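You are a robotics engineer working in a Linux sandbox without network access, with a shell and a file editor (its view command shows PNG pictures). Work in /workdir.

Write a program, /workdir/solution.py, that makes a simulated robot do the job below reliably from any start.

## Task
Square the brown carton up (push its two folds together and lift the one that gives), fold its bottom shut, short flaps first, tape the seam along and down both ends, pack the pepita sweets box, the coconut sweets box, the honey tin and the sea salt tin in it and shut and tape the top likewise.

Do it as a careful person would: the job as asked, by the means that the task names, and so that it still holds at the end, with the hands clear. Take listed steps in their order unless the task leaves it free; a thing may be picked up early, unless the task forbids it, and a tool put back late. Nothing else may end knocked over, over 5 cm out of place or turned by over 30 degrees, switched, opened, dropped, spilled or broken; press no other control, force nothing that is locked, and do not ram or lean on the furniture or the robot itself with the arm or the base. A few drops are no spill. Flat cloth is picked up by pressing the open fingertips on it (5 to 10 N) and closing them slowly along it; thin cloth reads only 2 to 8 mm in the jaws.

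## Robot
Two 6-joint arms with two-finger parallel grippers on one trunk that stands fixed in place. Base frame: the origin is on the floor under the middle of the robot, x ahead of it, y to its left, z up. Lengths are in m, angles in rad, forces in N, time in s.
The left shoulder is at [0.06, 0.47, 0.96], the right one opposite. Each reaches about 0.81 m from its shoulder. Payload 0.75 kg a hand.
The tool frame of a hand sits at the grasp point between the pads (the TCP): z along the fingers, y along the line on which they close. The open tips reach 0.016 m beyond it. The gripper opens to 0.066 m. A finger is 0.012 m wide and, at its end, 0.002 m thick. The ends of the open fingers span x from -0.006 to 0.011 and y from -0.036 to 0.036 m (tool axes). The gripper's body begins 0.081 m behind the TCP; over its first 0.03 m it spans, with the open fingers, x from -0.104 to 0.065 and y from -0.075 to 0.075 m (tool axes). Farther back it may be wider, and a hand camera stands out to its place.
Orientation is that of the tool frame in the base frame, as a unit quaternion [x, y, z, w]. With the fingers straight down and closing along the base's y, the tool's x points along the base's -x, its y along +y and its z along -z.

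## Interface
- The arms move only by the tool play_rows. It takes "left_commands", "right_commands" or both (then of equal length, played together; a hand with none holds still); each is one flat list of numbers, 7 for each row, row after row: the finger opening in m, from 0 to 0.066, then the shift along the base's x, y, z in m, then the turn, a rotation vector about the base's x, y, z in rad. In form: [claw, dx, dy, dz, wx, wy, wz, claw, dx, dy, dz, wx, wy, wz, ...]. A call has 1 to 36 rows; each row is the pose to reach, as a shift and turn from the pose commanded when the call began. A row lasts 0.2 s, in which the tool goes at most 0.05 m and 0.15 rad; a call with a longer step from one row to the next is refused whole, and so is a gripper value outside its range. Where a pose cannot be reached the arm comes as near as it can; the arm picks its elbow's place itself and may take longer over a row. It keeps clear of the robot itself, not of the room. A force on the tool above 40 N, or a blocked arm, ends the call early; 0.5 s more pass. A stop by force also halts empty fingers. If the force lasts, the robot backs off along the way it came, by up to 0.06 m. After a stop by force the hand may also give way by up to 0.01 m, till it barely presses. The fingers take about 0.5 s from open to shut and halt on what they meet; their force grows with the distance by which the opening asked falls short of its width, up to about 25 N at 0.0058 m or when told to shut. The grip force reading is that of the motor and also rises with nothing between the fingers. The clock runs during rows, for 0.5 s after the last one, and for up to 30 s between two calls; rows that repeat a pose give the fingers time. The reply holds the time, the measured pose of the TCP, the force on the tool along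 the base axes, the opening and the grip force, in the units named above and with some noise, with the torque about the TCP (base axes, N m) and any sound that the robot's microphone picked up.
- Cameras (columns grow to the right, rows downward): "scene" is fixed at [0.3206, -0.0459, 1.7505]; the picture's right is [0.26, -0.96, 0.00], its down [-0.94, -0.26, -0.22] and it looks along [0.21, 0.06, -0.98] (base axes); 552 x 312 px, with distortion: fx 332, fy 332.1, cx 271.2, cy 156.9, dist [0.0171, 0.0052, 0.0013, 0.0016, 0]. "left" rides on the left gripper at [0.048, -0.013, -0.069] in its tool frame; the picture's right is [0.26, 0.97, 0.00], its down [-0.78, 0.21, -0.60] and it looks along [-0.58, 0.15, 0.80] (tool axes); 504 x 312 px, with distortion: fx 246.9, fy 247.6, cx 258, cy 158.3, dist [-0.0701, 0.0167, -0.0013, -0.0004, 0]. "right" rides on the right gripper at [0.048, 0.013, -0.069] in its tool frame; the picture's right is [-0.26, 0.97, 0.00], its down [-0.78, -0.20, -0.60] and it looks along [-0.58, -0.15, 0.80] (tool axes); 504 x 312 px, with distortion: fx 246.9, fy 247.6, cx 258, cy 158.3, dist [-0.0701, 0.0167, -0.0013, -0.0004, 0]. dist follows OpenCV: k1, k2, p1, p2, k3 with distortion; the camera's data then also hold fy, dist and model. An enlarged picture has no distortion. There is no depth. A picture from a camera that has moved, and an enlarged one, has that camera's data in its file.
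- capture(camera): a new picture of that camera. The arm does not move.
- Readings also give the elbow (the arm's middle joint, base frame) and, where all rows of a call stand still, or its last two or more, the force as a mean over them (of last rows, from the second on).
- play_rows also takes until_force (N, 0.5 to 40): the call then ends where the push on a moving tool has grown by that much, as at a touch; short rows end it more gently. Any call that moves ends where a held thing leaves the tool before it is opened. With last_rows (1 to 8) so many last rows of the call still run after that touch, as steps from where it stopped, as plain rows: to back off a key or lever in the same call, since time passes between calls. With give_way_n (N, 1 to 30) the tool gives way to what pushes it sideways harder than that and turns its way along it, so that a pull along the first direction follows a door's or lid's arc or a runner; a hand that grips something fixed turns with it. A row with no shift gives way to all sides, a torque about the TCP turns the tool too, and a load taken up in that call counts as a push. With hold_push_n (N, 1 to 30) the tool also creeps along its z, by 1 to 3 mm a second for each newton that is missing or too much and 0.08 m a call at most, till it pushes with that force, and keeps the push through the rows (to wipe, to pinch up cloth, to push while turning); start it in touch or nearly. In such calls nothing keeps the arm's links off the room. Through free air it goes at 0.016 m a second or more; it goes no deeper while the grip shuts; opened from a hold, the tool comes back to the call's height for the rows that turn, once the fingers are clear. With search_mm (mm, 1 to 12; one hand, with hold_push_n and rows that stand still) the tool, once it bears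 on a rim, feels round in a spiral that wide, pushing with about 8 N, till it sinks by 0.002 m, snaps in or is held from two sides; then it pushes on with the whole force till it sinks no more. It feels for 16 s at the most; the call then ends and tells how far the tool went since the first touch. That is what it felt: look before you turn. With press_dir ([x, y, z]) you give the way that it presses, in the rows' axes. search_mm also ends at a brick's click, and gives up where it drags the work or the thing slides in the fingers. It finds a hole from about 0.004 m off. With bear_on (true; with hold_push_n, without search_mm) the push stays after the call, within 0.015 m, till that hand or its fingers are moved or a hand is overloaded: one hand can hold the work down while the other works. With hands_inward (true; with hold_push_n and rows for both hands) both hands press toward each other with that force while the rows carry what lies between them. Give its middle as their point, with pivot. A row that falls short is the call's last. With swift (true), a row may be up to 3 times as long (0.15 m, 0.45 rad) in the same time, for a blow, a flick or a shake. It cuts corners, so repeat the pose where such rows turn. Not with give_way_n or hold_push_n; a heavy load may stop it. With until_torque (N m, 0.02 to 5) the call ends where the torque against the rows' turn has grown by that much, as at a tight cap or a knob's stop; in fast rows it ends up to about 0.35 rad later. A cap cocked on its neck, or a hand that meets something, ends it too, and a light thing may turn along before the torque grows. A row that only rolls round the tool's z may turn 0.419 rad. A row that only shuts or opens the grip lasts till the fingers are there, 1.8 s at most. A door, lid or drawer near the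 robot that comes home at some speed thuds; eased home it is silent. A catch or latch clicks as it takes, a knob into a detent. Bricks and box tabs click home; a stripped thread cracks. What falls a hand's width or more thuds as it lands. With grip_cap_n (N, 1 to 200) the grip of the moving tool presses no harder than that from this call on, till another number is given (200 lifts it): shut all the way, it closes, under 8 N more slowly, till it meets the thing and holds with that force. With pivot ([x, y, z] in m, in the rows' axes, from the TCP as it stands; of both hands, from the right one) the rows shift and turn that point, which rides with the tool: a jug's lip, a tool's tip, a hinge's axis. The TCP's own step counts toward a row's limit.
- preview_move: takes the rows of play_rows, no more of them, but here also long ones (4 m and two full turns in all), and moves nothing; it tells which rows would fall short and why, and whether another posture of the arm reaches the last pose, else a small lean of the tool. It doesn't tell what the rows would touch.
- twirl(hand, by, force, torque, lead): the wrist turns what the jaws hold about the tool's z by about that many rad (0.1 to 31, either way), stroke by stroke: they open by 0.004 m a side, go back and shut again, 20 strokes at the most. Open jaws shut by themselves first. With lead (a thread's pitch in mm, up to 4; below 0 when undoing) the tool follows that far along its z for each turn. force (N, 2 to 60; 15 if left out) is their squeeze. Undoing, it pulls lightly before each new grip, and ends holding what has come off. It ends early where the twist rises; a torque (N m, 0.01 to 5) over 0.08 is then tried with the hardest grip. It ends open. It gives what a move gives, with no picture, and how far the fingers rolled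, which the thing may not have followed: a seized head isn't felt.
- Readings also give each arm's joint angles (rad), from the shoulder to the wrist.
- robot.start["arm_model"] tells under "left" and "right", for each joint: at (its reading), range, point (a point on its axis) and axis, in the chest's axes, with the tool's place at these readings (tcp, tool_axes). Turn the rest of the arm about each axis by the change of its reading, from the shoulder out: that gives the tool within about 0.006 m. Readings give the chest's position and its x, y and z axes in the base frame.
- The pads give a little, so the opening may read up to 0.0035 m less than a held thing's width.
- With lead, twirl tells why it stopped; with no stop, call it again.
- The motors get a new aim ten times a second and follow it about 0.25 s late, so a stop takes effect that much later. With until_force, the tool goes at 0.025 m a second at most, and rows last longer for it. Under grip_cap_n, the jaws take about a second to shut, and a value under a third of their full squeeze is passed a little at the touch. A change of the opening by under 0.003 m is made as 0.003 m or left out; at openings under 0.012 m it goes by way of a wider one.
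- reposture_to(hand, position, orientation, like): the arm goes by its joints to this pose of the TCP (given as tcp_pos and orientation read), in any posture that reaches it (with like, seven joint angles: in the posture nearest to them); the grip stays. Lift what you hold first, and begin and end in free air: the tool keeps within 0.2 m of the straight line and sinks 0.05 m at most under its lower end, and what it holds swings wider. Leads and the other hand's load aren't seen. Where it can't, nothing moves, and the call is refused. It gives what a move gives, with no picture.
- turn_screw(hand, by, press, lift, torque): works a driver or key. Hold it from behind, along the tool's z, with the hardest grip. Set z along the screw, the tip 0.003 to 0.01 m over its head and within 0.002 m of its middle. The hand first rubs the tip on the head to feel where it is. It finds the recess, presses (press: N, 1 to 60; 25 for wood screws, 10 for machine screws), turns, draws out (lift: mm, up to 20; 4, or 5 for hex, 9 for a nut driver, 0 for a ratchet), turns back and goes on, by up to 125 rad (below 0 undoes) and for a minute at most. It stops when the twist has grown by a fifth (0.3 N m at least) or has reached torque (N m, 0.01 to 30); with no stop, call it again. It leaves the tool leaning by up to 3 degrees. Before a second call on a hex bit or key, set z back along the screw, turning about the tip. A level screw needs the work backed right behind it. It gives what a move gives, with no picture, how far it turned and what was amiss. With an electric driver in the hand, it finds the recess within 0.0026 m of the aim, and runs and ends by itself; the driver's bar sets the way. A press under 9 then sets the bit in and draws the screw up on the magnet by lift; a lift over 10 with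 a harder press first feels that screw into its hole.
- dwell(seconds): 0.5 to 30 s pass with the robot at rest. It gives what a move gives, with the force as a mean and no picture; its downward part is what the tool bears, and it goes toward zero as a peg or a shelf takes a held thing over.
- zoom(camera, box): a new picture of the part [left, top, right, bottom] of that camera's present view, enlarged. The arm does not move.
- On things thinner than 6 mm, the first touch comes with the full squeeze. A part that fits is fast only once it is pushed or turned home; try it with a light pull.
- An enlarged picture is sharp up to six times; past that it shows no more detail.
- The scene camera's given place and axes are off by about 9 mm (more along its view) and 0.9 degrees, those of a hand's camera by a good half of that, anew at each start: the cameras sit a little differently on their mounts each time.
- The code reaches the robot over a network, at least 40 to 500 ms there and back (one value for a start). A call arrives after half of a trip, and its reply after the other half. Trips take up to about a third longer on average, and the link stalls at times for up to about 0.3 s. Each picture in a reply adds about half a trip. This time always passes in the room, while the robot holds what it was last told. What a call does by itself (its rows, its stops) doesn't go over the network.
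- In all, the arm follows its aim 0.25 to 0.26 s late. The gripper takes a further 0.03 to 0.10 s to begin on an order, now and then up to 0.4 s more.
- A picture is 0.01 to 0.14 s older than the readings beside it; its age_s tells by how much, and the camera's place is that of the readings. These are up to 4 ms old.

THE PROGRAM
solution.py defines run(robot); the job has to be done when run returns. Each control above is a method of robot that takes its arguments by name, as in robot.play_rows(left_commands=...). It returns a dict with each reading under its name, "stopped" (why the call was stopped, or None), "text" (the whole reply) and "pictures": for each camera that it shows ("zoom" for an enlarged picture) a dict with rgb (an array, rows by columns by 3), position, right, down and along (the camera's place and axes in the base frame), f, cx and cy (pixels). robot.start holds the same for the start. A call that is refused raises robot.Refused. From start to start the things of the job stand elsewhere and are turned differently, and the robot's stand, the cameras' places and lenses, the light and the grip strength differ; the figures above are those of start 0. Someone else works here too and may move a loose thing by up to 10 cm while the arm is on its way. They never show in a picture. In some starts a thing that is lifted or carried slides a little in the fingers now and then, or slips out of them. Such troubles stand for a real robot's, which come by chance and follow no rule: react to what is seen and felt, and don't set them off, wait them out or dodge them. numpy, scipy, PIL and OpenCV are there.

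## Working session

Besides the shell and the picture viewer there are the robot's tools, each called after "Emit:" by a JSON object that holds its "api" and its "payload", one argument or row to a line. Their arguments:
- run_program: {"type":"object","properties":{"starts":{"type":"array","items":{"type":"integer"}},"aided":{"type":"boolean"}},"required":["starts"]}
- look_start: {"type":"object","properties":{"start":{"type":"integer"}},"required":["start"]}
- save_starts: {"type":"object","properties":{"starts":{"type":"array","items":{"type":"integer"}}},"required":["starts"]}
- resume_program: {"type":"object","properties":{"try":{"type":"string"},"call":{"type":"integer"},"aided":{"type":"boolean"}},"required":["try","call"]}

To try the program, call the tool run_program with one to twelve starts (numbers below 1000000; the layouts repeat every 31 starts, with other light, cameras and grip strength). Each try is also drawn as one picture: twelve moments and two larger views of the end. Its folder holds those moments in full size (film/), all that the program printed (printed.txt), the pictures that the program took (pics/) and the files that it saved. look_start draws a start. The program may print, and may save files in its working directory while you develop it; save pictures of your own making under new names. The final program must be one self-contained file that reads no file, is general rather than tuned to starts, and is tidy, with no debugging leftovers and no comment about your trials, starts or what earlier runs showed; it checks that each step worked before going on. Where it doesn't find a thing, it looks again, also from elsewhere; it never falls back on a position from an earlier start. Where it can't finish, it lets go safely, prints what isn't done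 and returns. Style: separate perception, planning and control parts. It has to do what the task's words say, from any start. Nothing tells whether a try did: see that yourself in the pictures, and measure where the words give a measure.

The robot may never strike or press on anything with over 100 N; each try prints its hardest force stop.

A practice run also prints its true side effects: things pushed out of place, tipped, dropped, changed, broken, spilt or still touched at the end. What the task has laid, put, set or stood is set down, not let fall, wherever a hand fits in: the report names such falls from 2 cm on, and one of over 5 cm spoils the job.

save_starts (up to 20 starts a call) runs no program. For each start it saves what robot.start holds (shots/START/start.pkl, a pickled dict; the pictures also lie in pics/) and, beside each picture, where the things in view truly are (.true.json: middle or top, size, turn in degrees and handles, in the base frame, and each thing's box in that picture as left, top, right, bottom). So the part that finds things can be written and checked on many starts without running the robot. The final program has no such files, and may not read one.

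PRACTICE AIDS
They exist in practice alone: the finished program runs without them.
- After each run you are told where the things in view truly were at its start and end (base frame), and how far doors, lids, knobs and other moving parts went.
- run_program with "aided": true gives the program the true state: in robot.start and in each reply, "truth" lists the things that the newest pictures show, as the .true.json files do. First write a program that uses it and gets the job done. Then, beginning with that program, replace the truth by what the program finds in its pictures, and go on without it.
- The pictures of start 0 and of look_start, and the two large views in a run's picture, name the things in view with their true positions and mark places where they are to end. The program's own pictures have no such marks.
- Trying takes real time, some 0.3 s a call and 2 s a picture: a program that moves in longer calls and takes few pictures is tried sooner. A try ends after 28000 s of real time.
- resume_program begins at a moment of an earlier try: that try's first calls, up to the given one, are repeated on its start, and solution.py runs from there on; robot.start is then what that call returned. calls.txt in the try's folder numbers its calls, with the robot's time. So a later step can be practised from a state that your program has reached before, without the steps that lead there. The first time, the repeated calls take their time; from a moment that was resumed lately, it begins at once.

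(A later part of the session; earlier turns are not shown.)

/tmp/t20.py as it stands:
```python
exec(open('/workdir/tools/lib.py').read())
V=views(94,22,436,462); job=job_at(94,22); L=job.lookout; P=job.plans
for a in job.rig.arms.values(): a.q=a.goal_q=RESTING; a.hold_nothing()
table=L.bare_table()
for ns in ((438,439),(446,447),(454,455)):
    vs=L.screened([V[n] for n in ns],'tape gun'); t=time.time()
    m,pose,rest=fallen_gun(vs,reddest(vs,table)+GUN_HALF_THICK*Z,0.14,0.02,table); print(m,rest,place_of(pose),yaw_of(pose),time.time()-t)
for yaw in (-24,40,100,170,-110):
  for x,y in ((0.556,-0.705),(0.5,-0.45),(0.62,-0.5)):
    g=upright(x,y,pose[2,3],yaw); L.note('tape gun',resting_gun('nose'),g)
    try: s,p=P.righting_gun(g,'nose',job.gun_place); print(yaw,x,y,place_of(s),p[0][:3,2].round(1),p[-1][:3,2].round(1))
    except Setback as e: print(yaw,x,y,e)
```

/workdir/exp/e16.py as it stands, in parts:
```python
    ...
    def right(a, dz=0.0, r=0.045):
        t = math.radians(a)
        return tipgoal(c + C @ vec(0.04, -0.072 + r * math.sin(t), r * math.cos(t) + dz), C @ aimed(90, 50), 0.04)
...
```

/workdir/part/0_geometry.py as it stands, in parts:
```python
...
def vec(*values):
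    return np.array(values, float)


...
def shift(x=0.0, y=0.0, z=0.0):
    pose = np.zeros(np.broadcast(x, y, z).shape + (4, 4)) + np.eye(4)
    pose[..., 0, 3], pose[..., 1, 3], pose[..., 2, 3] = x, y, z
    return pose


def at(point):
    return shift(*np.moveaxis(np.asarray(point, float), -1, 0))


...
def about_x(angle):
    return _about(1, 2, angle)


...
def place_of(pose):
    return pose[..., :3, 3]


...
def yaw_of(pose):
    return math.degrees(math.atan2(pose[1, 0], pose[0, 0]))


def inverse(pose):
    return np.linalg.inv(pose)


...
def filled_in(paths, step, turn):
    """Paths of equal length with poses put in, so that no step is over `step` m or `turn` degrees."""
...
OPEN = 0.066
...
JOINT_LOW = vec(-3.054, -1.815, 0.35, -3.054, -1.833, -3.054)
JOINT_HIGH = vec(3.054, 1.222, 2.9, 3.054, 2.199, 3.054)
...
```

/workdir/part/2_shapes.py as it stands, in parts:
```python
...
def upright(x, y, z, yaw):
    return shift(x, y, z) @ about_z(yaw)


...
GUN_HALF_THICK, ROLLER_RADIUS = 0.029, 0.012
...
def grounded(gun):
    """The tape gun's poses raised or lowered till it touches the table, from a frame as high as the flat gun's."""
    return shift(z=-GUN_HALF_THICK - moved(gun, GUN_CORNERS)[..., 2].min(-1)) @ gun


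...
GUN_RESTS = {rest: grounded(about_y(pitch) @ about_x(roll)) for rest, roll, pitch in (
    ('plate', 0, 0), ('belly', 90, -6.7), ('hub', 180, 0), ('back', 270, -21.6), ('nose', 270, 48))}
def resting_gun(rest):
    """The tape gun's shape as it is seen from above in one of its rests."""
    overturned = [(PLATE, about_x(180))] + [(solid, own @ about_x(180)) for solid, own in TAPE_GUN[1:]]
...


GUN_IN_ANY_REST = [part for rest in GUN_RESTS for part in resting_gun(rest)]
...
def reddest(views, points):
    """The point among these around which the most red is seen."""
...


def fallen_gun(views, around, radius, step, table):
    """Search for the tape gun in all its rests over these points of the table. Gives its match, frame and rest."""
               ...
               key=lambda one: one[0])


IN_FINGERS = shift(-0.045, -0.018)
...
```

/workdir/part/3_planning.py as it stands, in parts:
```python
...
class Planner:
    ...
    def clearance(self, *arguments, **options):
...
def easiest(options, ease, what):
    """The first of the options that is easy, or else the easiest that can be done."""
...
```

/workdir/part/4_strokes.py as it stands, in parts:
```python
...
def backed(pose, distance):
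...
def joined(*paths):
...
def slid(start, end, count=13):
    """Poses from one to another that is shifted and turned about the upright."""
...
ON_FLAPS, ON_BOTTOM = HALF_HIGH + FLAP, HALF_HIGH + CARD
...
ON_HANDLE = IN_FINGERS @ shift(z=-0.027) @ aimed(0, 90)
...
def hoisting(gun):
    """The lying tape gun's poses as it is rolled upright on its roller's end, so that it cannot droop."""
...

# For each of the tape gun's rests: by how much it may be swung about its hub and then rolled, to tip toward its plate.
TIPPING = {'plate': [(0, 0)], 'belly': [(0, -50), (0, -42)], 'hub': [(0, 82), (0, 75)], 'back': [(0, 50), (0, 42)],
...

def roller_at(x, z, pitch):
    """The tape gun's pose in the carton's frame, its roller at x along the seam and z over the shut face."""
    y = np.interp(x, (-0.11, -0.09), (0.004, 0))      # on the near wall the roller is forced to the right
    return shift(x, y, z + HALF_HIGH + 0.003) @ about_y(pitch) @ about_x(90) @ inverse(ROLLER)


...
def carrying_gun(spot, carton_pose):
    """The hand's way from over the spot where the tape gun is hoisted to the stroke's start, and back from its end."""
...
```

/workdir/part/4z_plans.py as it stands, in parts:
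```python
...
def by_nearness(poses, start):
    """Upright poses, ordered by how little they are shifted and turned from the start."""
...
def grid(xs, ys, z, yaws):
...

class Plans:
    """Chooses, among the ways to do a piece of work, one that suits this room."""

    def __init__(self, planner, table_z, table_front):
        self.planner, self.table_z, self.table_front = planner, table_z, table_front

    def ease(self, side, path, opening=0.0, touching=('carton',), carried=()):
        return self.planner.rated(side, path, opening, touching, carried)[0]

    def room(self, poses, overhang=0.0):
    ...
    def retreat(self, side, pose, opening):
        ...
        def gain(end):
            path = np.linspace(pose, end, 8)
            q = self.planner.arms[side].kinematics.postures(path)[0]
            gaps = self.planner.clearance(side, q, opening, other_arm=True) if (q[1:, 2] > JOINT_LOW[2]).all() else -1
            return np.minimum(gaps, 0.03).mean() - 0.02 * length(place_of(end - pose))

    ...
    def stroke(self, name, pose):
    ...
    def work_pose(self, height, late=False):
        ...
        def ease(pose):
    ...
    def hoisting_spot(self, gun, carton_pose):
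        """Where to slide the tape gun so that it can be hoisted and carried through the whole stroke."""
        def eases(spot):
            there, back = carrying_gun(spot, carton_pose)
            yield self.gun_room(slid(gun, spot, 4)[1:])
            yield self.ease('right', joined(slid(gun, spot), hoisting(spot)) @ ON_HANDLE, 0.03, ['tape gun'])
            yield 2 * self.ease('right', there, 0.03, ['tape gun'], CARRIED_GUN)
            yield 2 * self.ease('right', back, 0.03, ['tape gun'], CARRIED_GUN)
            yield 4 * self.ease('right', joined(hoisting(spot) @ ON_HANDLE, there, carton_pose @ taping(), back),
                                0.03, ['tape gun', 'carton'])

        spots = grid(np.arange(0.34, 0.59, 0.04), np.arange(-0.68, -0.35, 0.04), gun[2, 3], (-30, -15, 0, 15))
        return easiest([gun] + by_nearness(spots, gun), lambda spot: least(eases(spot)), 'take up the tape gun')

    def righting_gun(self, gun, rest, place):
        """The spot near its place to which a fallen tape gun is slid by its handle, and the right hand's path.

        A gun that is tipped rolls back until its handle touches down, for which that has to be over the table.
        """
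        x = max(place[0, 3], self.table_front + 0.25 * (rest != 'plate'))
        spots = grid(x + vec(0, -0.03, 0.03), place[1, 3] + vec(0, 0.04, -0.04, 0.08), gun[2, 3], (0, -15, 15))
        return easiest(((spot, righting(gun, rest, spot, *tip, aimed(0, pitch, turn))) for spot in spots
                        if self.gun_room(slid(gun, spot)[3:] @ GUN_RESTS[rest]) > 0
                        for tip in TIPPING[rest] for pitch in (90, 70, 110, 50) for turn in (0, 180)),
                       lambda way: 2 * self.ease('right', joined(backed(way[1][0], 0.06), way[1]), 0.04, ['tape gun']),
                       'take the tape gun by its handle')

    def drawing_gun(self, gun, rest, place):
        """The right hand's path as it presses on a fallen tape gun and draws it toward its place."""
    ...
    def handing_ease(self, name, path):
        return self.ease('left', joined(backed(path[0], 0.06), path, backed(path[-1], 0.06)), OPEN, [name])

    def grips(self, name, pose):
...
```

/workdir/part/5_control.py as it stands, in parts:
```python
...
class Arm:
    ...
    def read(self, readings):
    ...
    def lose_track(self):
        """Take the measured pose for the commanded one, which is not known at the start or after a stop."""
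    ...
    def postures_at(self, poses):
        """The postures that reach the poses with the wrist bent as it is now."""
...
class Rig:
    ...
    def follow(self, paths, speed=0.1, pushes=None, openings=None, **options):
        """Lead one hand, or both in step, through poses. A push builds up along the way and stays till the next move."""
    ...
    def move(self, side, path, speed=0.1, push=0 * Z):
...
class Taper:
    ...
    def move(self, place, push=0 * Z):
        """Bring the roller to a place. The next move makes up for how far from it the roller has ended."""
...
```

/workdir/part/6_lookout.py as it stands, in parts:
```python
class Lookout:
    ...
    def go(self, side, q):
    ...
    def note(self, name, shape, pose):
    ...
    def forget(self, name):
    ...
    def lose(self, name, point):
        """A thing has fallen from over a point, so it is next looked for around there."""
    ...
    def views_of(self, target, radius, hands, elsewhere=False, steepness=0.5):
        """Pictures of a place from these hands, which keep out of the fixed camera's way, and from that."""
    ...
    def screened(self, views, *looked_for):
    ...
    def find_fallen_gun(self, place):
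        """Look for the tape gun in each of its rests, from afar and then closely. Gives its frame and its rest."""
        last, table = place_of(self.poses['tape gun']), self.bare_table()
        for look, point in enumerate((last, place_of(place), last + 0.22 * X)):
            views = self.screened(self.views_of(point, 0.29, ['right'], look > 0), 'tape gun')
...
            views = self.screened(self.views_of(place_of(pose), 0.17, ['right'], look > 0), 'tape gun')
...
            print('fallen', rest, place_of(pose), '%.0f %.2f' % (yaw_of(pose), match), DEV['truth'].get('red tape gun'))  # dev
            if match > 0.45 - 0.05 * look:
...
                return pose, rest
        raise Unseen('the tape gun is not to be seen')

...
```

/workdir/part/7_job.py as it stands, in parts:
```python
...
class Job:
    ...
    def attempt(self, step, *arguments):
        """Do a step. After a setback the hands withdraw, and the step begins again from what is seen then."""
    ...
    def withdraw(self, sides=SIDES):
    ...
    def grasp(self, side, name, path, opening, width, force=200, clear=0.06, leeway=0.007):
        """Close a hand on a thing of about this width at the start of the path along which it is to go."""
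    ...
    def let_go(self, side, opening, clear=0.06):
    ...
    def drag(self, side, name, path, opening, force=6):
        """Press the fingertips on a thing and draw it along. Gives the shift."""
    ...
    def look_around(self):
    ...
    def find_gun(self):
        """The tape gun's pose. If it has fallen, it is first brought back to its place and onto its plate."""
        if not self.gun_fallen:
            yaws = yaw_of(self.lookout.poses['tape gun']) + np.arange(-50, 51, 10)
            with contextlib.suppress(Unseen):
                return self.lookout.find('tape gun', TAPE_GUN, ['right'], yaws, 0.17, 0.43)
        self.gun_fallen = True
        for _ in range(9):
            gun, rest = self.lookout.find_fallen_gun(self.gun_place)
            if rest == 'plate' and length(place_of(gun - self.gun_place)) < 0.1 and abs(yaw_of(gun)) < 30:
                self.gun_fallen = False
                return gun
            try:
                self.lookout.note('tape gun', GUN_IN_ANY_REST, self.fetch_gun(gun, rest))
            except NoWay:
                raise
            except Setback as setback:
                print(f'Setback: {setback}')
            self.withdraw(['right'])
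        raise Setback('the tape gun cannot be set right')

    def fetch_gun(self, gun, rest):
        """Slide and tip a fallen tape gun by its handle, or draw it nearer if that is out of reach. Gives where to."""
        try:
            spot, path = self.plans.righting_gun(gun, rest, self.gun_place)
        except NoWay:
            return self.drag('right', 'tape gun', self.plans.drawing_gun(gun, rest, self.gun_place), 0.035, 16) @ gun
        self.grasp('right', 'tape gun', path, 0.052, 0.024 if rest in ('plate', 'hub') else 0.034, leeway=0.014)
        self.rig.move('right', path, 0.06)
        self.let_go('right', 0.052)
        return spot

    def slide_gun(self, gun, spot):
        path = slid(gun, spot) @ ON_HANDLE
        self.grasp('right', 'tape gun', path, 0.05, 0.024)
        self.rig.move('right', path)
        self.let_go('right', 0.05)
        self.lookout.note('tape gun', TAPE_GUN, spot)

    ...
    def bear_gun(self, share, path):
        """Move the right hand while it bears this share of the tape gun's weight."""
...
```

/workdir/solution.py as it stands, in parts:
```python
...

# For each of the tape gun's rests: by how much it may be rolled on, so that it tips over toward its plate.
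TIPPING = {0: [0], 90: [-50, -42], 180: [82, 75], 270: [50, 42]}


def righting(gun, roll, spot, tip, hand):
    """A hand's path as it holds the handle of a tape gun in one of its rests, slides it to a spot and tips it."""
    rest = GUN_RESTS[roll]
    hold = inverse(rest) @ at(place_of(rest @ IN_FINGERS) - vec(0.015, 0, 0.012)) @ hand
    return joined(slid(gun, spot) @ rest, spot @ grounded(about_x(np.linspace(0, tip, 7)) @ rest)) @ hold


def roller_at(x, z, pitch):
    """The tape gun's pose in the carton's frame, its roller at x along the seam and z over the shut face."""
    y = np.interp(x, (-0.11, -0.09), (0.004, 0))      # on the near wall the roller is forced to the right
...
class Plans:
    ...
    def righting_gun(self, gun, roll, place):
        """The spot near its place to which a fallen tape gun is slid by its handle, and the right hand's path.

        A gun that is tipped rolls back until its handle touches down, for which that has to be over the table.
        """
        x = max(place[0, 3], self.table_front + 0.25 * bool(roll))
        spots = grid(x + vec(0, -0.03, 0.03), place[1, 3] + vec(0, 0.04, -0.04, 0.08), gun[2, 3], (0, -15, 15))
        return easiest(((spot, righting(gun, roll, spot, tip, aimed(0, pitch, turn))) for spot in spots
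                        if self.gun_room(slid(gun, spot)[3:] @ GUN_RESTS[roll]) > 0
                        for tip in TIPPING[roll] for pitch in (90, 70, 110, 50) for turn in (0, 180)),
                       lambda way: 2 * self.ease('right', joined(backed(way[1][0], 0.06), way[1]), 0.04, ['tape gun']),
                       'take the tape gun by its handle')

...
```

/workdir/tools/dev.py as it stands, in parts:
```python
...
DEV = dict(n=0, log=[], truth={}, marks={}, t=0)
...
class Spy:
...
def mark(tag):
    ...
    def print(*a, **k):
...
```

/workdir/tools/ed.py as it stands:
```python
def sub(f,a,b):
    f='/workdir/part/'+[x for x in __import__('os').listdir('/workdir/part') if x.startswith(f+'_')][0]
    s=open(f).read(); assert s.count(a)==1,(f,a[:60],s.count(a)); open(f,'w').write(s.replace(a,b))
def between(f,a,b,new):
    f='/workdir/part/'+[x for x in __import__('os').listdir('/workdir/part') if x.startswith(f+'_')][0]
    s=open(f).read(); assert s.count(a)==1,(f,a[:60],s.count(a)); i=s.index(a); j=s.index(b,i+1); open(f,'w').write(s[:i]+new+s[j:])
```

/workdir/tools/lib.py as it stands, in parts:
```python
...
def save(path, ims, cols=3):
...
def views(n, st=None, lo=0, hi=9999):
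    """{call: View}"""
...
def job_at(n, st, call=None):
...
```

```bash
cd /workdir && cat > /tmp/e1.py <<'EOF'
exec(open('/workdir/tools/ed.py').read())
between('4', "# For each of the tape gun's rests: by how", 'def roller_at', '''# For each of the tape gun's rests: by how much it may be rolled on, so that it tips over toward its plate.
TIPPING = {'plate': [0], 'belly': [-50, -42], 'hub': [82, 75], 'back': [50, 42], 'nose': [55, 42]}


def righting(gun, rest, spot, tip, hand):
    """A hand's path as it holds the handle of a tape gun in one of its rests, slides it to a spot and tips it."""
    own = GUN_RESTS[rest]
    held = own @ IN_FINGERS @ shift(-0.05 if rest == 'nose' else -0.015)
    hold = inverse(own) @ at(place_of(held)) @ hand @ shift(z=0.012)
    return joined(slid(gun, spot) @ own, spot @ grounded(about_x(np.linspace(0, tip, 7)) @ own)) @ hold


''')
sub('4z','spot, *tip, aimed','spot, tip, aimed')
EOF
python3 /tmp/e1.py; python3 /tmp/t20.py | tail -15; cat exp/r1.py exp/s7.py | head -60
```

```text
-24 0.556 -0.705 [ 0.53   -0.6614  0.7588] [ 0.6 -0.3 -0.8] [ 0.6  0.6 -0.4]
-24 0.5 -0.45 [ 0.53   -0.6614  0.7588] [ 0.3 -0.1 -0.9] [ 0.3  0.6 -0.7]
-24 0.62 -0.5 [ 0.53   -0.6614  0.7588] [ 0.3 -0.1 -0.9] [ 0.3  0.6 -0.7]
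40 0.556 -0.705 [ 0.53   -0.6614  0.7588] [ 0.5  0.4 -0.8] [ 0.6  0.6 -0.4]
40 0.5 -0.45 [ 0.53   -0.6614  0.7588] [ 0.5  0.4 -0.8] [ 0.6  0.6 -0.4]
40 0.62 -0.5 [ 0.53   -0.6614  0.7588] [ 0.5  0.4 -0.8] [ 0.6  0.6 -0.4]
100 0.556 -0.705 [ 0.53   -0.6214  0.7588] [ 0.1 -0.3 -0.9] [-0.2  0.7 -0.7]
100 0.5 -0.45 [ 0.53   -0.6614  0.7588] [-0.1  0.6 -0.8] [ 0.6  0.6 -0.4]
100 0.62 -0.5 [ 0.53   -0.6214  0.7588] [ 0.1 -0.3 -0.9] [-0.2  0.7 -0.7]
170 0.556 -0.705 [ 0.53   -0.6214  0.7588] [ 0.3 -0.1 -0.9] [-0.2  0.7 -0.7]
170 0.5 -0.45 [ 0.53   -0.6214  0.7588] [-0.  0. -1.] [ 0.   0.7 -0.7]
170 0.62 -0.5 [ 0.5    -0.5814  0.7588] [ 0.3 -0.1 -0.9] [-0.3  0.6 -0.7]
-110 0.556 -0.705 [ 0.53   -0.6614  0.7588] [-0.1 -0.3 -0.9] [ 0.3  0.6 -0.7]
-110 0.5 -0.45 [ 0.53   -0.6614  0.7588] [-0.1 -0.3 -0.9] [ 0.3  0.6 -0.7]
-110 0.62 -0.5 [ 0.53   -0.6214  0.7588] [ 0.1  0.3 -0.9] [-0.2  0.7 -0.7]


def gun_truth(tag):
    t = DEV['truth']['red tape gun']; print('\n', DEV['n'], tag, 'true', t['centre'], t['yaw'], t.get('size'), 'F', DEV['job'].right.force.round(), 'w', DEV['job'].right.width)


def main(job):
    for arm in job.rig.arms.values():
        arm.read(DEV['robot'].start); arm.lose_track()
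    job.gun_place = upright(0.569, -0.6646, 0.7594, 12.1)
    job.gun_fallen = True
    job.lookout.lose('tape gun', place_of(job.right.pose))
    job.withdraw()
    fetch = job.fetch_gun
    def told(gun, roll):
        gun_truth('before'); out = fetch(gun, roll); gun_truth('after'); return out
    Job.fetch_gun = lambda self, gun, roll, f=Job.fetch_gun: (gun_truth('before'), f(self, gun, roll), gun_truth('after'))[1]
    job.find_gun(); gun_truth('end'); mark('righted')
    job.withdraw()
    job.put_gun_back(); gun_truth('home')
    job.withdraw()


def main(job):
    Job.steps = lambda self, f=Job.steps: list(f(self))[FIRST:]
    job.run()
    goods()
```

```bash
cd /workdir && cat > exp/d3.py <<'EOF'


def main(job):
    job.look_around(); job.attempt(job.make_room)
    rng = np.random.default_rng(int(job.gun_home[0, 3] * 1e4))
    pose = job.plans.work_pose(ON_FLAPS)
    for k in range(3):
        try:
            gun = job.find_gun()
            spot = job.plans.hoisting_spot(gun, pose)
            sliding, rising = slid(gun, spot) @ ON_HANDLE, hoisting(spot) @ ON_HANDLE
            there, back = carrying_gun(spot, pose)
            job.grasp('right', 'tape gun', joined(sliding, rising, there), 0.05, 0.024)
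            job.lookout.forget('tape gun')
            job.rig.move('right', sliding)
            job.bear_gun(0.4, rising[:-1])
            fine = filled_in([joined(rising[-1], there if k % 2 else back[::-1])], 0.02, 6)[0]
            job.bear_gun(1, fine[:max(2, int(len(fine) * rng.uniform(0.05, 0.35)))])
            r = job.right
            print('\n==== DROP', k, DEV['n'], 't', DEV['t'], place_of(r.pose)); mark('drop')
            with contextlib.suppress(Setback):
                job.rig.follow({'right': [r.goal] * 4}, openings={'right': 0.04})
            r.lose_track(); r.opening = 0.04
        except Slip:
            print('\n==== DROP real', k)
        except Setback as e:
            print('Not done', e); job.withdraw(); continue
        job.gun_fallen = True
        job.lookout.lose('tape gun', place_of(job.right.pose))
        job.withdraw()
        try: job.find_gun(); print('\nDone: righted')
        except Setback as e: print('\nNot done', e); break
        job.withdraw()
    mark('end'); job.withdraw()
EOF
tools/mk exp/d3.py
```

```text
(no output)
```

Emit:
{"api": "run_program", "payload": {
  "starts": [20,21,22,23],
  "aided": true
}}

```text
start 20: the program ran to its end; ended at 669 s after 358 calls; force stops 0; side effects: none; picture: runs/095_start20/film.png
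truly, at the start (base frame, m): brown carton middle [0.378, -0.228, 0.732], turned -64.0 degrees; pepita sweets box middle [0.523, 0.171, 0.753], turned -113.0 degrees; brown carton inside top [0.338, -0.248, 0.803], turned -64.0 degrees; coconut sweets box middle [0.399, 0.103, 0.758], turned -105.0 degrees; honey tin middle [0.432, 0.202, 0.759], turned -109.0 degrees; sea salt tin middle [0.489, 0.072, 0.759], turned -109.0 degrees; parts board middle [0.462, 0.139, 0.734], turned -109.0 degrees; brown carton left wall middle [0.365, -0.201, 0.738], turned to 2.0 degrees (shut 90.0, open 0.0); brown carton left bottom flap middle [0.291, -0.237, 0.738], turned to 0.0 degrees (shut 90.0, open 0.0); brown carton front bottom flap middle [0.3, -0.266, 0.732], turned to 0.0 degrees (shut 90.0, open 0.0); brown carton left top flap middle [0.439, -0.165, 0.738], turned to 0.0 degrees (shut 90.0, open 0.0); brown carton back wall middle [0.44, -0.354, 0.741], turned to 178.0 degrees (shut 90.0, open 0.0); brown carton front top flap middle [0.455, -0.19, 0.732], turned to 0.0 degrees (shut 90.0, open 0.0); brown carton back bottom flap middle [0.362, -0.392, 0.741], turned to 0.0 degrees (shut 90.0, open 0.0); brown carton back top flap middle [0.517, -0.316, 0.741], turned to 0.0 degrees (shut 90.0, open 0.0)
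truly, at the end (base frame, m): brown carton middle [0.378, -0.228, 0.732], turned -64.0 degrees; pepita sweets box middle [0.523, 0.171, 0.753], turned -113.0 degrees; brown carton inside top [0.338, -0.248, 0.803], turned -64.0 degrees; coconut sweets box middle [0.399, 0.103, 0.758], turned -105.0 degrees; honey tin middle [0.432, 0.202, 0.759], turned -109.0 degrees; sea salt tin middle [0.489, 0.072, 0.759], turned -109.0 degrees; brown carton back bottom flap middle [0.362, -0.392, 0.741], turned to 0.0 degrees (shut 90.0, open 0.0); brown carton back wall middle [0.44, -0.354, 0.741], turned to 178.0 degrees (shut 90.0, open 0.0); brown carton front bottom flap middle [0.3, -0.266, 0.732], turned to 0.0 degrees (shut 90.0, open 0.0); brown carton left bottom flap middle [0.291, -0.237, 0.738], turned to 0.0 degrees (shut 90.0, open 0.0); brown carton back top flap middle [0.517, -0.316, 0.741], turned to 0.0 degrees (shut 90.0, open 0.0)
truly, parts that move: brown carton left wall turns from 90 (shut) to 0 (open) degrees: 2 at the start, 2 to 2 on the way, 2 at the end; brown carton left bottom flap turns from 90 (shut) to 0 (open) degrees: 0 at the start, 0 to 0 on the way, 0 at the end; brown carton front bottom flap turns from 90 (shut) to 0 (open) degrees: 0 at the start, 0 to 0 on the way, 0 at the end; brown carton left top flap turns from 90 (shut) to 0 (open) degrees: 0 at the start, 0 to 0 on the way, 0 at the end; brown carton back wall turns from 90 (shut) to 0 (open) degrees: 178 at the start, 178 to 178 on the way, 178 at the end; brown carton front top flap turns from 90 (shut) to 0 (open) degrees: 0 at the start, 0 to 0 on the way, 0 at the end; brown carton back bottom flap turns from 90 (shut) to 0 (open) degrees: 0 at the start, 0 to 0 on the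 way, 0 at the end; brown carton back top flap turns from 90 (shut) to 0 (open) degrees: 0 at the start, 0 to 0 on the way, 0 at the end

start 21: the program ran to its end; ended at 750 s after 439 calls; force stops 0; side effects: none; picture: runs/095_start21/film.png
truly, at the start (base frame, m): brown carton middle [0.452, -0.208, 0.732], turned -97.0 degrees; pepita sweets box middle [0.519, 0.195, 0.753], turned -79.0 degrees; brown carton inside top [0.408, -0.203, 0.803], turned -97.0 degrees; coconut sweets box middle [0.454, 0.068, 0.758], turned -71.0 degrees; honey tin middle [0.426, 0.17, 0.759], turned -75.0 degrees; sea salt tin middle [0.547, 0.094, 0.759], turned -75.0 degrees; brown carton left bottom flap middle [0.374, -0.168, 0.738], turned to 0.0 degrees (shut 90.0, open 0.0); brown carton front bottom flap middle [0.366, -0.198, 0.732], turned to 0.0 degrees (shut 90.0, open 0.0); brown carton left wall middle [0.456, -0.178, 0.738], turned to 2.0 degrees (shut 90.0, open 0.0); brown carton back bottom flap middle [0.349, -0.336, 0.741], turned to 0.0 degrees (shut 90.0, open 0.0); brown carton back wall middle [0.435, -0.347, 0.741], turned to 178.0 degrees (shut 90.0, open 0.0); brown carton left top flap middle [0.538, -0.189, 0.738], turned to 0.0 degrees (shut 90.0, open 0.0); parts board middle [0.486, 0.134, 0.734], turned -75.0 degrees; brown carton front top flap middle [0.538, -0.219, 0.732], turned to 0.0 degrees (shut 90.0, open 0.0); brown carton back top flap middle [0.52, -0.358, 0.741], turned to 0.0 degrees (shut 90.0, open 0.0)
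truly, at the end (base frame, m): brown carton middle [0.407, -0.171, 0.732], turned -125.0 degrees; pepita sweets box middle [0.519, 0.195, 0.753], turned -79.0 degrees; brown carton inside top [0.37, -0.145, 0.803], turned -125.0 degrees; coconut sweets box middle [0.454, 0.068, 0.758], turned -71.0 degrees; honey tin middle [0.426, 0.17, 0.759], turned -75.0 degrees; sea salt tin middle [0.547, 0.094, 0.759], turned -75.0 degrees; brown carton back top flap middle [0.397, -0.335, 0.74], turned to 0.4 degrees (shut 90.0, open 0.0); brown carton back wall middle [0.326, -0.285, 0.741], turned to 178.0 degrees (shut 90.0, open 0.0); brown carton back bottom flap middle [0.256, -0.236, 0.74], turned to 0.2 degrees (shut 90.0, open 0.0)
truly, parts that move: brown carton left bottom flap turns from 90 (shut) to 0 (open) degrees: 0 at the start, 0 to 0 on the way, 0 at the end; brown carton front bottom flap turns from 90 (shut) to 0 (open) degrees: 0 at the start, 0 to 0.1 on the way, 0.1 at the end; brown carton left wall turns from 90 (shut) to 0 (open) degrees: 2 at the start, 2 to 2 on the way, 2 at the end; brown carton back bottom flap turns from 90 (shut) to 0 (open) degrees: 0 at the start, 0 to 0.2 on the way, 0.2 at the end; brown carton back wall turns from 90 (shut) to 0 (open) degrees: 178 at the start, 178 to 178 on the way, 178 at the end; brown carton left top flap turns from 90 (shut) to 0 (open) degrees: 0 at the start, -1 to 0 on the way, -1 at the end; brown carton front top flap turns from 90 (shut) to 0 (open) degrees: 0 at the start, 0 to 0.7 on the way, 0.7 at the end; brown carton back top flap turns from 90 (shut) to 0 (open) degrees: 0 at the start, 0 to 0.4 on the way, 0.4 at the end

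start 22: the program ran to its end; ended at 274 s after 149 calls; force stops 0; side effects: none; picture: runs/095_start22/film.png
truly, at the start (base frame, m): brown carton middle [0.411, -0.177, 0.732], turned -98.0 degrees; pepita sweets box middle [0.572, 0.102, 0.753], turned -167.0 degrees; brown carton inside top [0.367, -0.171, 0.803], turned -98.0 degrees; coconut sweets box middle [0.444, 0.163, 0.758], turned -159.0 degrees; honey tin middle [0.545, 0.194, 0.759], turned -163.0 degrees; sea salt tin middle [0.472, 0.072, 0.759], turned -163.0 degrees; brown carton left wall middle [0.416, -0.147, 0.738], turned to 2.0 degrees (shut 90.0, open 0.0); brown carton left bottom flap middle [0.334, -0.135, 0.738], turned to 0.0 degrees (shut 90.0, open 0.0); brown carton front bottom flap middle [0.326, -0.164, 0.732], turned to 0.0 degrees (shut 90.0, open 0.0); brown carton left top flap middle [0.497, -0.159, 0.738], turned to 0.0 degrees (shut 90.0, open 0.0); brown carton front top flap middle [0.497, -0.19, 0.732], turned to 0.0 degrees (shut 90.0, open 0.0); brown carton back wall middle [0.391, -0.316, 0.741], turned to 178.0 degrees (shut 90.0, open 0.0); brown carton back bottom flap middle [0.305, -0.303, 0.741], turned to 0.0 degrees (shut 90.0, open 0.0); parts board middle [0.511, 0.133, 0.734], turned -163.0 degrees; brown carton back top flap middle [0.476, -0.328, 0.741], turned to 0.0 degrees (shut 90.0, open 0.0); carton leaflet middle [0.788, -0.121, 0.863], turned -90.0 degrees
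truly, at the end (base frame, m): brown carton middle [0.411, -0.177, 0.732], turned -98.0 degrees; pepita sweets box middle [0.572, 0.102, 0.753], turned -167.0 degrees; brown carton inside top [0.367, -0.171, 0.803], turned -98.0 degrees; coconut sweets box middle [0.444, 0.163, 0.758], turned -159.0 degrees; honey tin middle [0.545, 0.194, 0.759], turned -163.0 degrees; sea salt tin middle [0.472, 0.072, 0.759], turned -163.0 degrees; brown carton back wall middle [0.391, -0.316, 0.741], turned to 178.0 degrees (shut 90.0, open 0.0); brown carton back bottom flap middle [0.305, -0.303, 0.741], turned to 0.0 degrees (shut 90.0, open 0.0); brown carton back top flap middle [0.476, -0.328, 0.741], turned to 0.0 degrees (shut 90.0, open 0.0)
truly, parts that move: brown carton left wall turns from 90 (shut) to 0 (open) degrees: 2 at the start, 2 to 2 on the way, 2 at the end; brown carton left bottom flap turns from 90 (shut) to 0 (open) degrees: 0 at the start, 0 to 0 on the way, 0 at the end; brown carton front bottom flap turns from 90 (shut) to 0 (open) degrees: 0 at the start, 0 to 0 on the way, 0 at the end; brown carton left top flap turns from 90 (shut) to 0 (open) degrees: 0 at the start, 0 to 0 on the way, 0 at the end; brown carton front top flap turns from 90 (shut) to 0 (open) degrees: 0 at the start, 0 to 0 on the way, 0 at the end; brown carton back wall turns from 90 (shut) to 0 (open) degrees: 178 at the start, 178 to 178 on the way, 178 at the end; brown carton back bottom flap turns from 90 (shut) to 0 (open) degrees: 0 at the start, 0 to 0 on the way, 0 at the end; brown carton back top flap turns from 90 (shut) to 0 (open) degrees: 0 at the start, 0 to 0 on the way, 0 at the end

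start 23: the program ran to its end; ended at 738 s after 408 calls; force stops 0; side effects: none; picture: runs/095_start23/film.png
truly, at the start (base frame, m): brown carton middle [0.413, -0.139, 0.732], turned -68.0 degrees; pepita sweets box middle [0.519, 0.214, 0.753], turned -78.0 degrees; brown carton inside top [0.372, -0.155, 0.803], turned -68.0 degrees; coconut sweets box middle [0.456, 0.087, 0.758], turned -70.0 degrees; honey tin middle [0.427, 0.188, 0.759], turned -74.0 degrees; sea salt tin middle [0.548, 0.113, 0.759], turned -74.0 degrees; brown carton left bottom flap middle [0.325, -0.141, 0.738], turned to 0.0 degrees (shut 90.0, open 0.0); brown carton left wall middle [0.402, -0.111, 0.738], turned to 2.0 degrees (shut 90.0, open 0.0); brown carton front bottom flap middle [0.333, -0.171, 0.732], turned to 0.0 degrees (shut 90.0, open 0.0); brown carton back wall middle [0.465, -0.269, 0.741], turned to 178.0 degrees (shut 90.0, open 0.0); brown carton back bottom flap middle [0.385, -0.301, 0.741], turned to 0.0 degrees (shut 90.0, open 0.0); brown carton left top flap middle [0.479, -0.08, 0.738], turned to 0.0 degrees (shut 90.0, open 0.0); brown carton front top flap middle [0.493, -0.107, 0.732], turned to 0.0 degrees (shut 90.0, open 0.0); parts board middle [0.487, 0.153, 0.734], turned -74.0 degrees; brown carton back top flap middle [0.545, -0.237, 0.741], turned to 0.0 degrees (shut 90.0, open 0.0); red tape gun middle [0.47, -0.54, 0.759], turned -1.0 degrees
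truly, at the end (base frame, m): brown carton middle [0.413, -0.139, 0.732], turned -68.0 degrees; pepita sweets box middle [0.519, 0.214, 0.753], turned -78.0 degrees; brown carton inside top [0.372, -0.155, 0.803], turned -68.0 degrees; coconut sweets box middle [0.456, 0.087, 0.758], turned -70.0 degrees; honey tin middle [0.427, 0.188, 0.759], turned -74.0 degrees; sea salt tin middle [0.548, 0.113, 0.759], turned -74.0 degrees; brown carton back bottom flap middle [0.385, -0.301, 0.741], turned to 0.0 degrees (shut 90.0, open 0.0); brown carton back wall middle [0.465, -0.269, 0.741], turned to 178.0 degrees (shut 90.0, open 0.0); red tape gun middle [0.48, -0.71, 0.779], turned 159.0 degrees
truly, parts that move: brown carton left bottom flap turns from 90 (shut) to 0 (open) degrees: 0 at the start, 0 to 0 on the way, 0 at the end; brown carton left wall turns from 90 (shut) to 0 (open) degrees: 2 at the start, 2 to 2 on the way, 2 at the end; brown carton front bottom flap turns from 90 (shut) to 0 (open) degrees: 0 at the start, 0 to 0 on the way, 0 at the end; brown carton back wall turns from 90 (shut) to 0 (open) degrees: 178 at the start, 178 to 178 on the way, 178 at the end; brown carton back bottom flap turns from 90 (shut) to 0 (open) degrees: 0 at the start, 0 to 0 on the way, 0 at the end; brown carton left top flap turns from 90 (shut) to 0 (open) degrees: 0 at the start, 0 to 0 on the way, 0 at the end; brown carton front top flap turns from 90 (shut) to 0 (open) degrees: 0 at the start, 0 to 0 on the way, 0 at the end; brown carton back top flap turns from 90 (shut) to 0 (open) degrees: 0 at the start, 0 to 0 on the way, 0 at the end
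```

```bash
cd /workdir && python3 tools/drops.py 095 20 21 22 23 | cut -c1-150
```

```text
#### 20
==== DROP 0 116 t 199.7 [ 0.435 -0.645  1.03 ]t 199.7 [ 0.435 -0.645  1.03 ]
 F back [0.424 -0.716] 155 0.62 | [0.424, -0.708, 0.779] 155.0
 F plate [0.473 -0.77] -23 0.75 | [0.476, -0.765, 0.759] -22.0
Done: righted
==== DROP 1 177 t 318.2 [ 0.518 -0.644  1.028]t 318.2 [ 0.518 -0.644  1.028]
 F hub [0.449 -0.804] 144 0.52 | [0.444, -0.79, 0.757] 143.0
 F back [0.52 -0.778] 36 0.37 | [0.49, -0.764, 0.807] 7.0
 S 232 the tape gun has been moved find_gun>fetch_gun>grasp>confirm
 F back [0.451 -0.799] 19 0.75 | [0.453, -0.793, 0.779] 19.0
 S 257 the right hand cannot reach find_gun>withdraw>move>postures_along
 F plate [0.49 -0.756] -28 0.83 | [0.492, -0.751, 0.759] -27.0
 F plate [0.392 -0.721] -0 0.73 | [0.395, -0.716, 0.759] 0.0
Done: righted
==== DROP 2 310 t 575.6 [ 0.439 -0.663  1.025]t 575.6 [ 0.439 -0.663  1.025]
 F back [0.437 -0.711] 156 0.59 | [0.435, -0.702, 0.779] 156.0
 F plate [0.475 -0.773] -23 0.79 | [0.477, -0.768, 0.759] -22.0
Done: righted
#### 21
==== DROP 0 114 t 185.1 [ 0.485 -0.592  1.039]t 185.1 [ 0.485 -0.592  1.039]
 F hub [0.485 -0.757] 155 0.58 | [0.478, -0.751, 0.758] 152.0
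 S 140 the right hand cannot reach find_gun>fetch_gun>let_go>move>postures_along
 F hub [0.47 -0.475] 51 0.62 | [0.474, -0.477, 0.757] 50.0
 F back [0.638 -0.716] 48 0.42 | [0.575, -0.732, 0.807] 13.0
 F belly [0.609 -0.724] 31 0.44 | [0.575, -0.732, 0.807] 13.0
 S 191 the tape gun has been moved find_gun>fetch_gun>grasp>confirm
 F back [0.563 -0.738] 17 0.78 | [0.565, -0.739, 0.779] 16.0
 F plate [0.58 -0.746] -26 0.63 | [0.581, -0.749, 0.759] -26.0
Done: righted
==== DROP 1 247 t 418.2 [ 0.513 -0.605  1.035]t 418.2 [ 0.513 -0.605  1.035]
 F hub [0.495 -0.744] 153 0.55 | [0.491, -0.738, 0.757] 150.0
 S 276 the right hand cannot reach find_gun>fetch_gun>let_go>move>postures_along
 F back [0.599 -0.706] -59 0.38 | [0.581, -0.643, 0.807] -62.0
 S 308 the tape gun has been moved find_gun>fetch_gun>grasp>confirm
 F back [0.553 -0.587] -62 0.75 | [0.554, -0.589, 0.779] -63.0
 F plate [0.568 -0.752] -24 0.71 | [0.569, -0.755, 0.759] -25.0
Done: righted
==== DROP 2 368 t 624.0 [ 0.529 -0.699  1.011]t 624.0 [ 0.529 -0.699  1.011]
 F hub [0.455 -0.81] 163 0.60 | [0.454, -0.807, 0.757] 161.0
 S 396 the right hand cannot reach find_gun>fetch_gun>let_go>move>postures_along
 F nose [0.601 -0.626] -16 0.66 | [0.602, -0.628, 0.817] -16.0
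 F plate [0.546 -0.79] 22 0.67 | [0.549, -0.792, 0.759] 22.0
Done: righted
#### 22
==== DROP 0 115 t 204.6 [ 0.52  -0.683  1.017]t 204.6 [ 0.52  -0.683  1.017]
 F back [0.534 -0.795] 113 0.37 | [0.518, -0.792, 0.771] 114.0
 F plate [0.622 -0.854] 151 0.00 | [0.518, -0.792, 0.771] 114.0
 S 145 the tape gun is not to be seen find_gun>find_fallen_gun
Not done the tape gun is not to be seen
#### 23
==== DROP 0 113 t 192.0 [ 0.461 -0.647  1.038]t 192.0 [ 0.461 -0.647  1.038]
 F hub [0.411 -0.798] 116 0.46 | [0.411, -0.788, 0.757] 114.0
 F nose [0.56 -0.675] 12 0.70 | [0.562, -0.672, 0.817] 11.0
 F plate [0.52 -0.736] 37 0.78 | [0.523, -0.733, 0.759] 36.0
 F plate [0.47 -0.653] -0 0.80 | [0.473, -0.652, 0.759] 0.0
Done: righted
==== DROP 1 214 t 379.4 [ 0.482 -0.664  1.032]t 379.4 [ 0.482 -0.664  1.032]
 F hub [0.455 -0.772] 156 0.37 | [0.452, -0.766, 0.757] 152.0
 F plate [0.456 -0.765] 135 0.44 | [0.452, -0.766, 0.757] 152.0
 S 243 the tape gun has been moved find_gun>fetch_gun>grasp>confirm
 S 277 the right hand cannot reach find_gun>withdraw>move>postures_along
 F back [0.468 -0.69] 28 0.62 | [0.469, -0.688, 0.779] 27.0
 S 295 the right hand has missed the tape gun find_gun>fetch_gun>grasp
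 F back [0.469 -0.689] 34 0.84 | [0.47, -0.686, 0.779] 33.0
 F back [0.469 -0.689] 39 0.84 | [0.471, -0.687, 0.779] 39.0
 F plate [0.54 -0.679] -21 0.81 | [0.542, -0.679, 0.759] -21.0
Done: righted
==== DROP 2 374 t 670.9 [ 0.527 -0.7    0.997]t 670.9 [ 0.527 -0.7    0.997]
 F hub [0.536 -0.82] -105 0.16 | [0.48, -0.71, 0.779] 159.0
 F plate [0.817 -0.835] -1 0.00 | [0.48, -0.71, 0.779] 159.0
 S 404 the tape gun is not to be seen find_gun>find_fallen_gun
Not done the tape gun is not to be seen
```

```bash
cd /workdir && grep fallen runs/095_start23/out.txt | tail -6 | cut -c1-60; grep fallen runs/095_start22/out.txt | tail -6 | cut -c1-60; cat > /tmp/t20.py <<'EOF'
exec(open('/workdir/tools/lib.py').read())
A=list(views(95,23,375,410).items()); B=list(views(95,22,116,150).items()); print([n for n,v in A],[n for n,v in B])
save('/tmp/a.png',[v.rgb for n,v in A[:6]+B[:6]],4)
for st in (22,23):
    job=job_at(95,st); print(job.lookout.table_front, job.planner.boxes['table'][0][1], inverse(job.planner.boxes['table'][0][0])[:3,3], place_of(job.gun_place),place_of(job.gun_home))
EOF
python3 /tmp/t20.py
```

```text
fallen hub [ 0.536 -0.82   0.76 ] -105 0.16 {'name': 'red ta
fallen plate [ 0.792 -0.779  0.76 ] -59 0.00
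fallen plate [ 0.817 -0.835  0.76 ] -1 0.00 {'name': 'red ta
fallen back [ 0.481 -0.713  0.76 ] 159 0.55
fallen plate [ 0.484 -0.764  0.76 ] -168 0.22 {'name': 'red 
404 SETBACK the tape gun is not to be seen find_gun:2214>fin
fallen back [ 0.534 -0.795  0.757] 113 0.37 {'name': 'red ta
fallen plate [ 0.694 -0.784  0.757] -150 0.00
fallen plate [ 0.622 -0.854  0.757] 151 0.00 {'name': 'red t
fallen plate [ 0.689 -0.767  0.757] -148 0.00
fallen plate [ 0.647 -0.826  0.757] -106 0.00 {'name': 'red 
145 SETBACK the tape gun is not to be seen find_gun:2214>fin
[383, 384, 387, 388, 391, 392, 395, 396, 399, 400, 403, 404] [124, 125, 128, 129, 132, 133, 136, 137, 140, 141, 144, 145]
0.27500000000000013 [0.5625 0.605  0.3641] [ 0.8375 -0.225   0.3641] [ 0.5121 -0.6611  0.7572] [ 0.5108 -0.5531  0.7572]
0.27500000000000013 [0.5625 0.605  0.3655] [ 0.8375 -0.235   0.3655] [ 0.4684 -0.6506  0.7601] [ 0.4676 -0.5411  0.7601]
```

View /tmp/a.png

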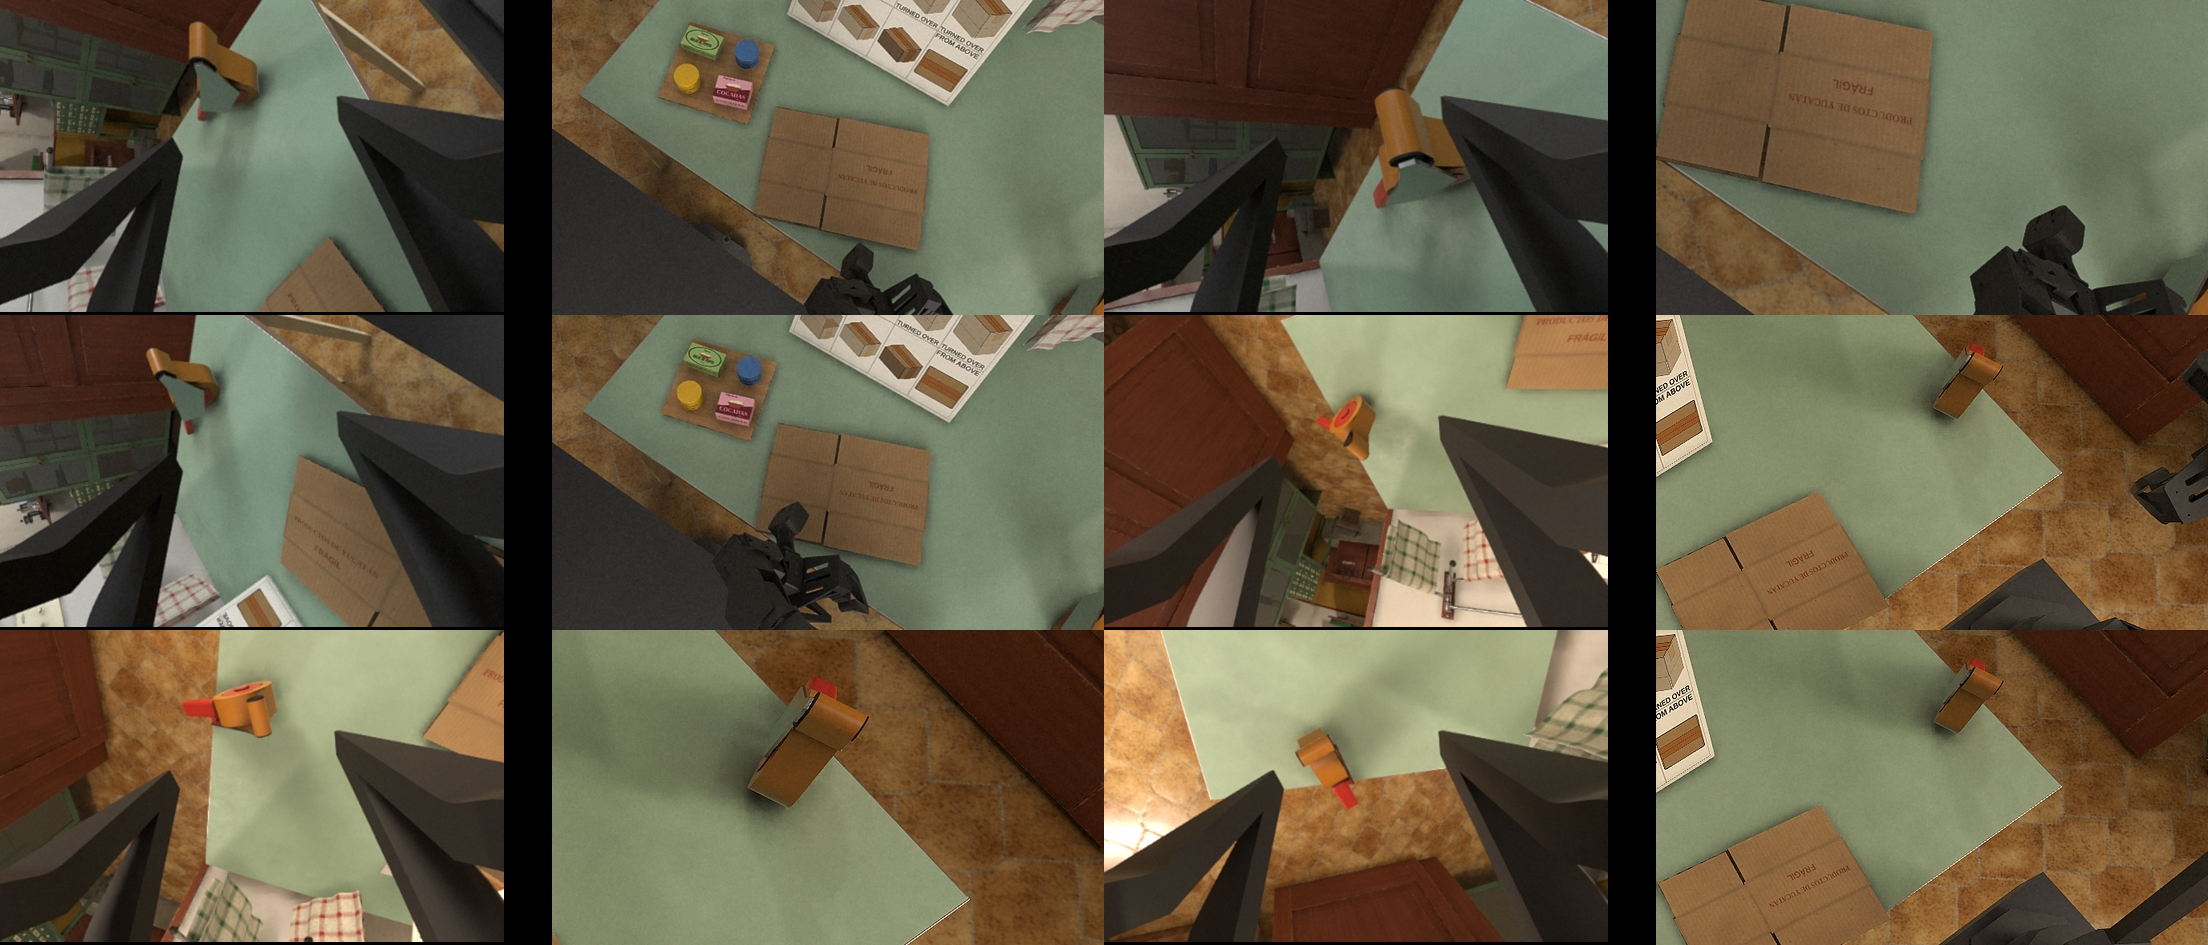

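```bash
cd /workdir && cat > /tmp/e1.py <<'EOF'
exec(open('/workdir/tools/ed.py').read())
between('4z', "            path = np.linspace(pose, end, 8)", "            return np.minimum(gaps", '''            q = self.planner.arms[side].postures_at(np.linspace(pose, end, 8))
            in_reach = ((q[1:] > JOINT_LOW) & (q[1:] < JOINT_HIGH)).all()
            gaps = self.planner.clearance(side, q, opening, other_arm=True) if in_reach else -1
''')
between('4z', "        x = max(place[0, 3], self.table_front + 0.25", "        return easiest(((spot", '''        x, y, _ = place_of(place)
        if rest != 'plate':
            x, y = max(x, self.table_front + 0.25), y + 0.08
        spots = grid(x + vec(0, -0.03, 0.03), y + vec(0, 0.04, -0.04, -0.08), gun[2, 3], (0, -15, 15))
''')
sub('4z', '''                       lambda way: 2 * self.ease('right', joined(backed(way[1][0], 0.06), way[1]), 0.04, ['tape gun']),
''', '''                       lambda way: 2 * self.ease('right', in_and_out(way[1]), 0.04, ['tape gun']),
''')
sub('4z', '''        return self.ease('left', joined(backed(path[0], 0.06), path, backed(path[-1], 0.06)), OPEN, [name])
''', '''        return self.ease('left', in_and_out(path), OPEN, [name])
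''')
sub('4z', '''class Plans:
''', '''def in_and_out(path):
    """A hand's path with its way in before it grasps, and its way out after it has let go."""
    return joined(backed(path[0], 0.06), path, backed(path[-1], 0.06))


class Plans:
''')
sub('4z', '''        """Where to slide the tape gun so that it can be hoisted and carried through the whole stroke."""
''', '''        """Where to slide the tape gun, well away from the table's edge, to be hoisted and carried through the stroke."""
''')
sub('4z', "return easiest([gun] + by_nearness(spots, gun), lambda", "return easiest(by_nearness(spots, upright(gun[0, 3], -0.52, 0, 0)), lambda")
between('6', "            views = self.screened(self.views_of(point, 0.29", "            print('fallen', rest, place_of(pose), '%.0f %.2f' % (yaw_of(pose), match), DEV", '''            views = self.screened(self.views_of(point, 0.29, ['right'], look > 0, 0.9), 'tape gun')
            match, pose, rest = fallen_gun(views, reddest(views, table) + GUN_HALF_THICK * Z, 0.14, 0.02, table)
            print('fallen', rest, place_of(pose), '%.0f %.2f' % (yaw_of(pose), match))  # dev
            self.note('tape gun', resting_gun(rest), pose)
            views = self.screened(views[:1] + self.views_of(place_of(pose), 0.17, ['right'], look > 0, 0.9), 'tape gun')
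            match, pose, rest = fallen_gun(views, place_of(pose), 0.06, 0.01, table)
''')
sub('7', "        for _ in range(9):\n", "        for _ in range(12):\n")
sub('7', "self.lookout.note('tape gun', GUN_IN_ANY_REST, self.fetch_gun(gun, rest))", "self.fetch_gun(gun, rest)")
between('7', "    def fetch_gun", "    def slide_gun", '''    def fetch_gun(self, gun, rest):
        """Slide and tip a fallen tape gun by its handle, or draw it nearer if that is out of reach."""
        try:
            spot, path = self.plans.righting_gun(gun, rest, self.gun_place)
        except NoWay:
            drawn = self.drag('right', 'tape gun', self.plans.drawing_gun(gun, rest, self.gun_place), 0.035, 16)
            self.lookout.note('tape gun', resting_gun(rest), drawn @ gun)
            return
        self.grasp('right', 'tape gun', path, 0.052, 0.024 if rest in ('plate', 'hub') else 0.034, leeway=0.014)
        self.lookout.note('tape gun', GUN_IN_ANY_REST, spot)
        self.rig.move('right', path, 0.06)
        self.let_go('right', 0.052)

''')
EOF
python3 /tmp/e1.py; grep -n "def hoisting_spot" -A16 part/4z_plans.py | tail -5; awk 'length>124{print FILENAME": "FNR": "length}' part/*.py | head; tools/mk && (for s in 3 8 14 21; do (timeout 560 tools/dry $s 2>&1 | grep -i "setback\|calls\|not done\|Error" | cut -c1-200 | sed "s/^/$s /") & done; wait)
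```

```text
152-        return easiest(by_nearness(spots, upright(gun[0, 3], -0.52, 0, 0)), lambda spot: least(eases(spot)), 'take up the tape gun')
153-
154-    def righting_gun(self, gun, rest, place):
155-        """The spot near its place to which a fallen tape gun is slid by its handle, and the right hand's path.
156-
part/4z_plans.py: 152: 132
part/5_control.py: 273: 142
part/6_lookout.py: 130: 127
21 FileNotFoundError: [Errno 2] No such file or directory: '/workdir/shots/21/start.pkl'
21 calls 83 t 160
14 calls 715 t 1260
3 calls 697 t 1228
8 calls 701 t 1243
```

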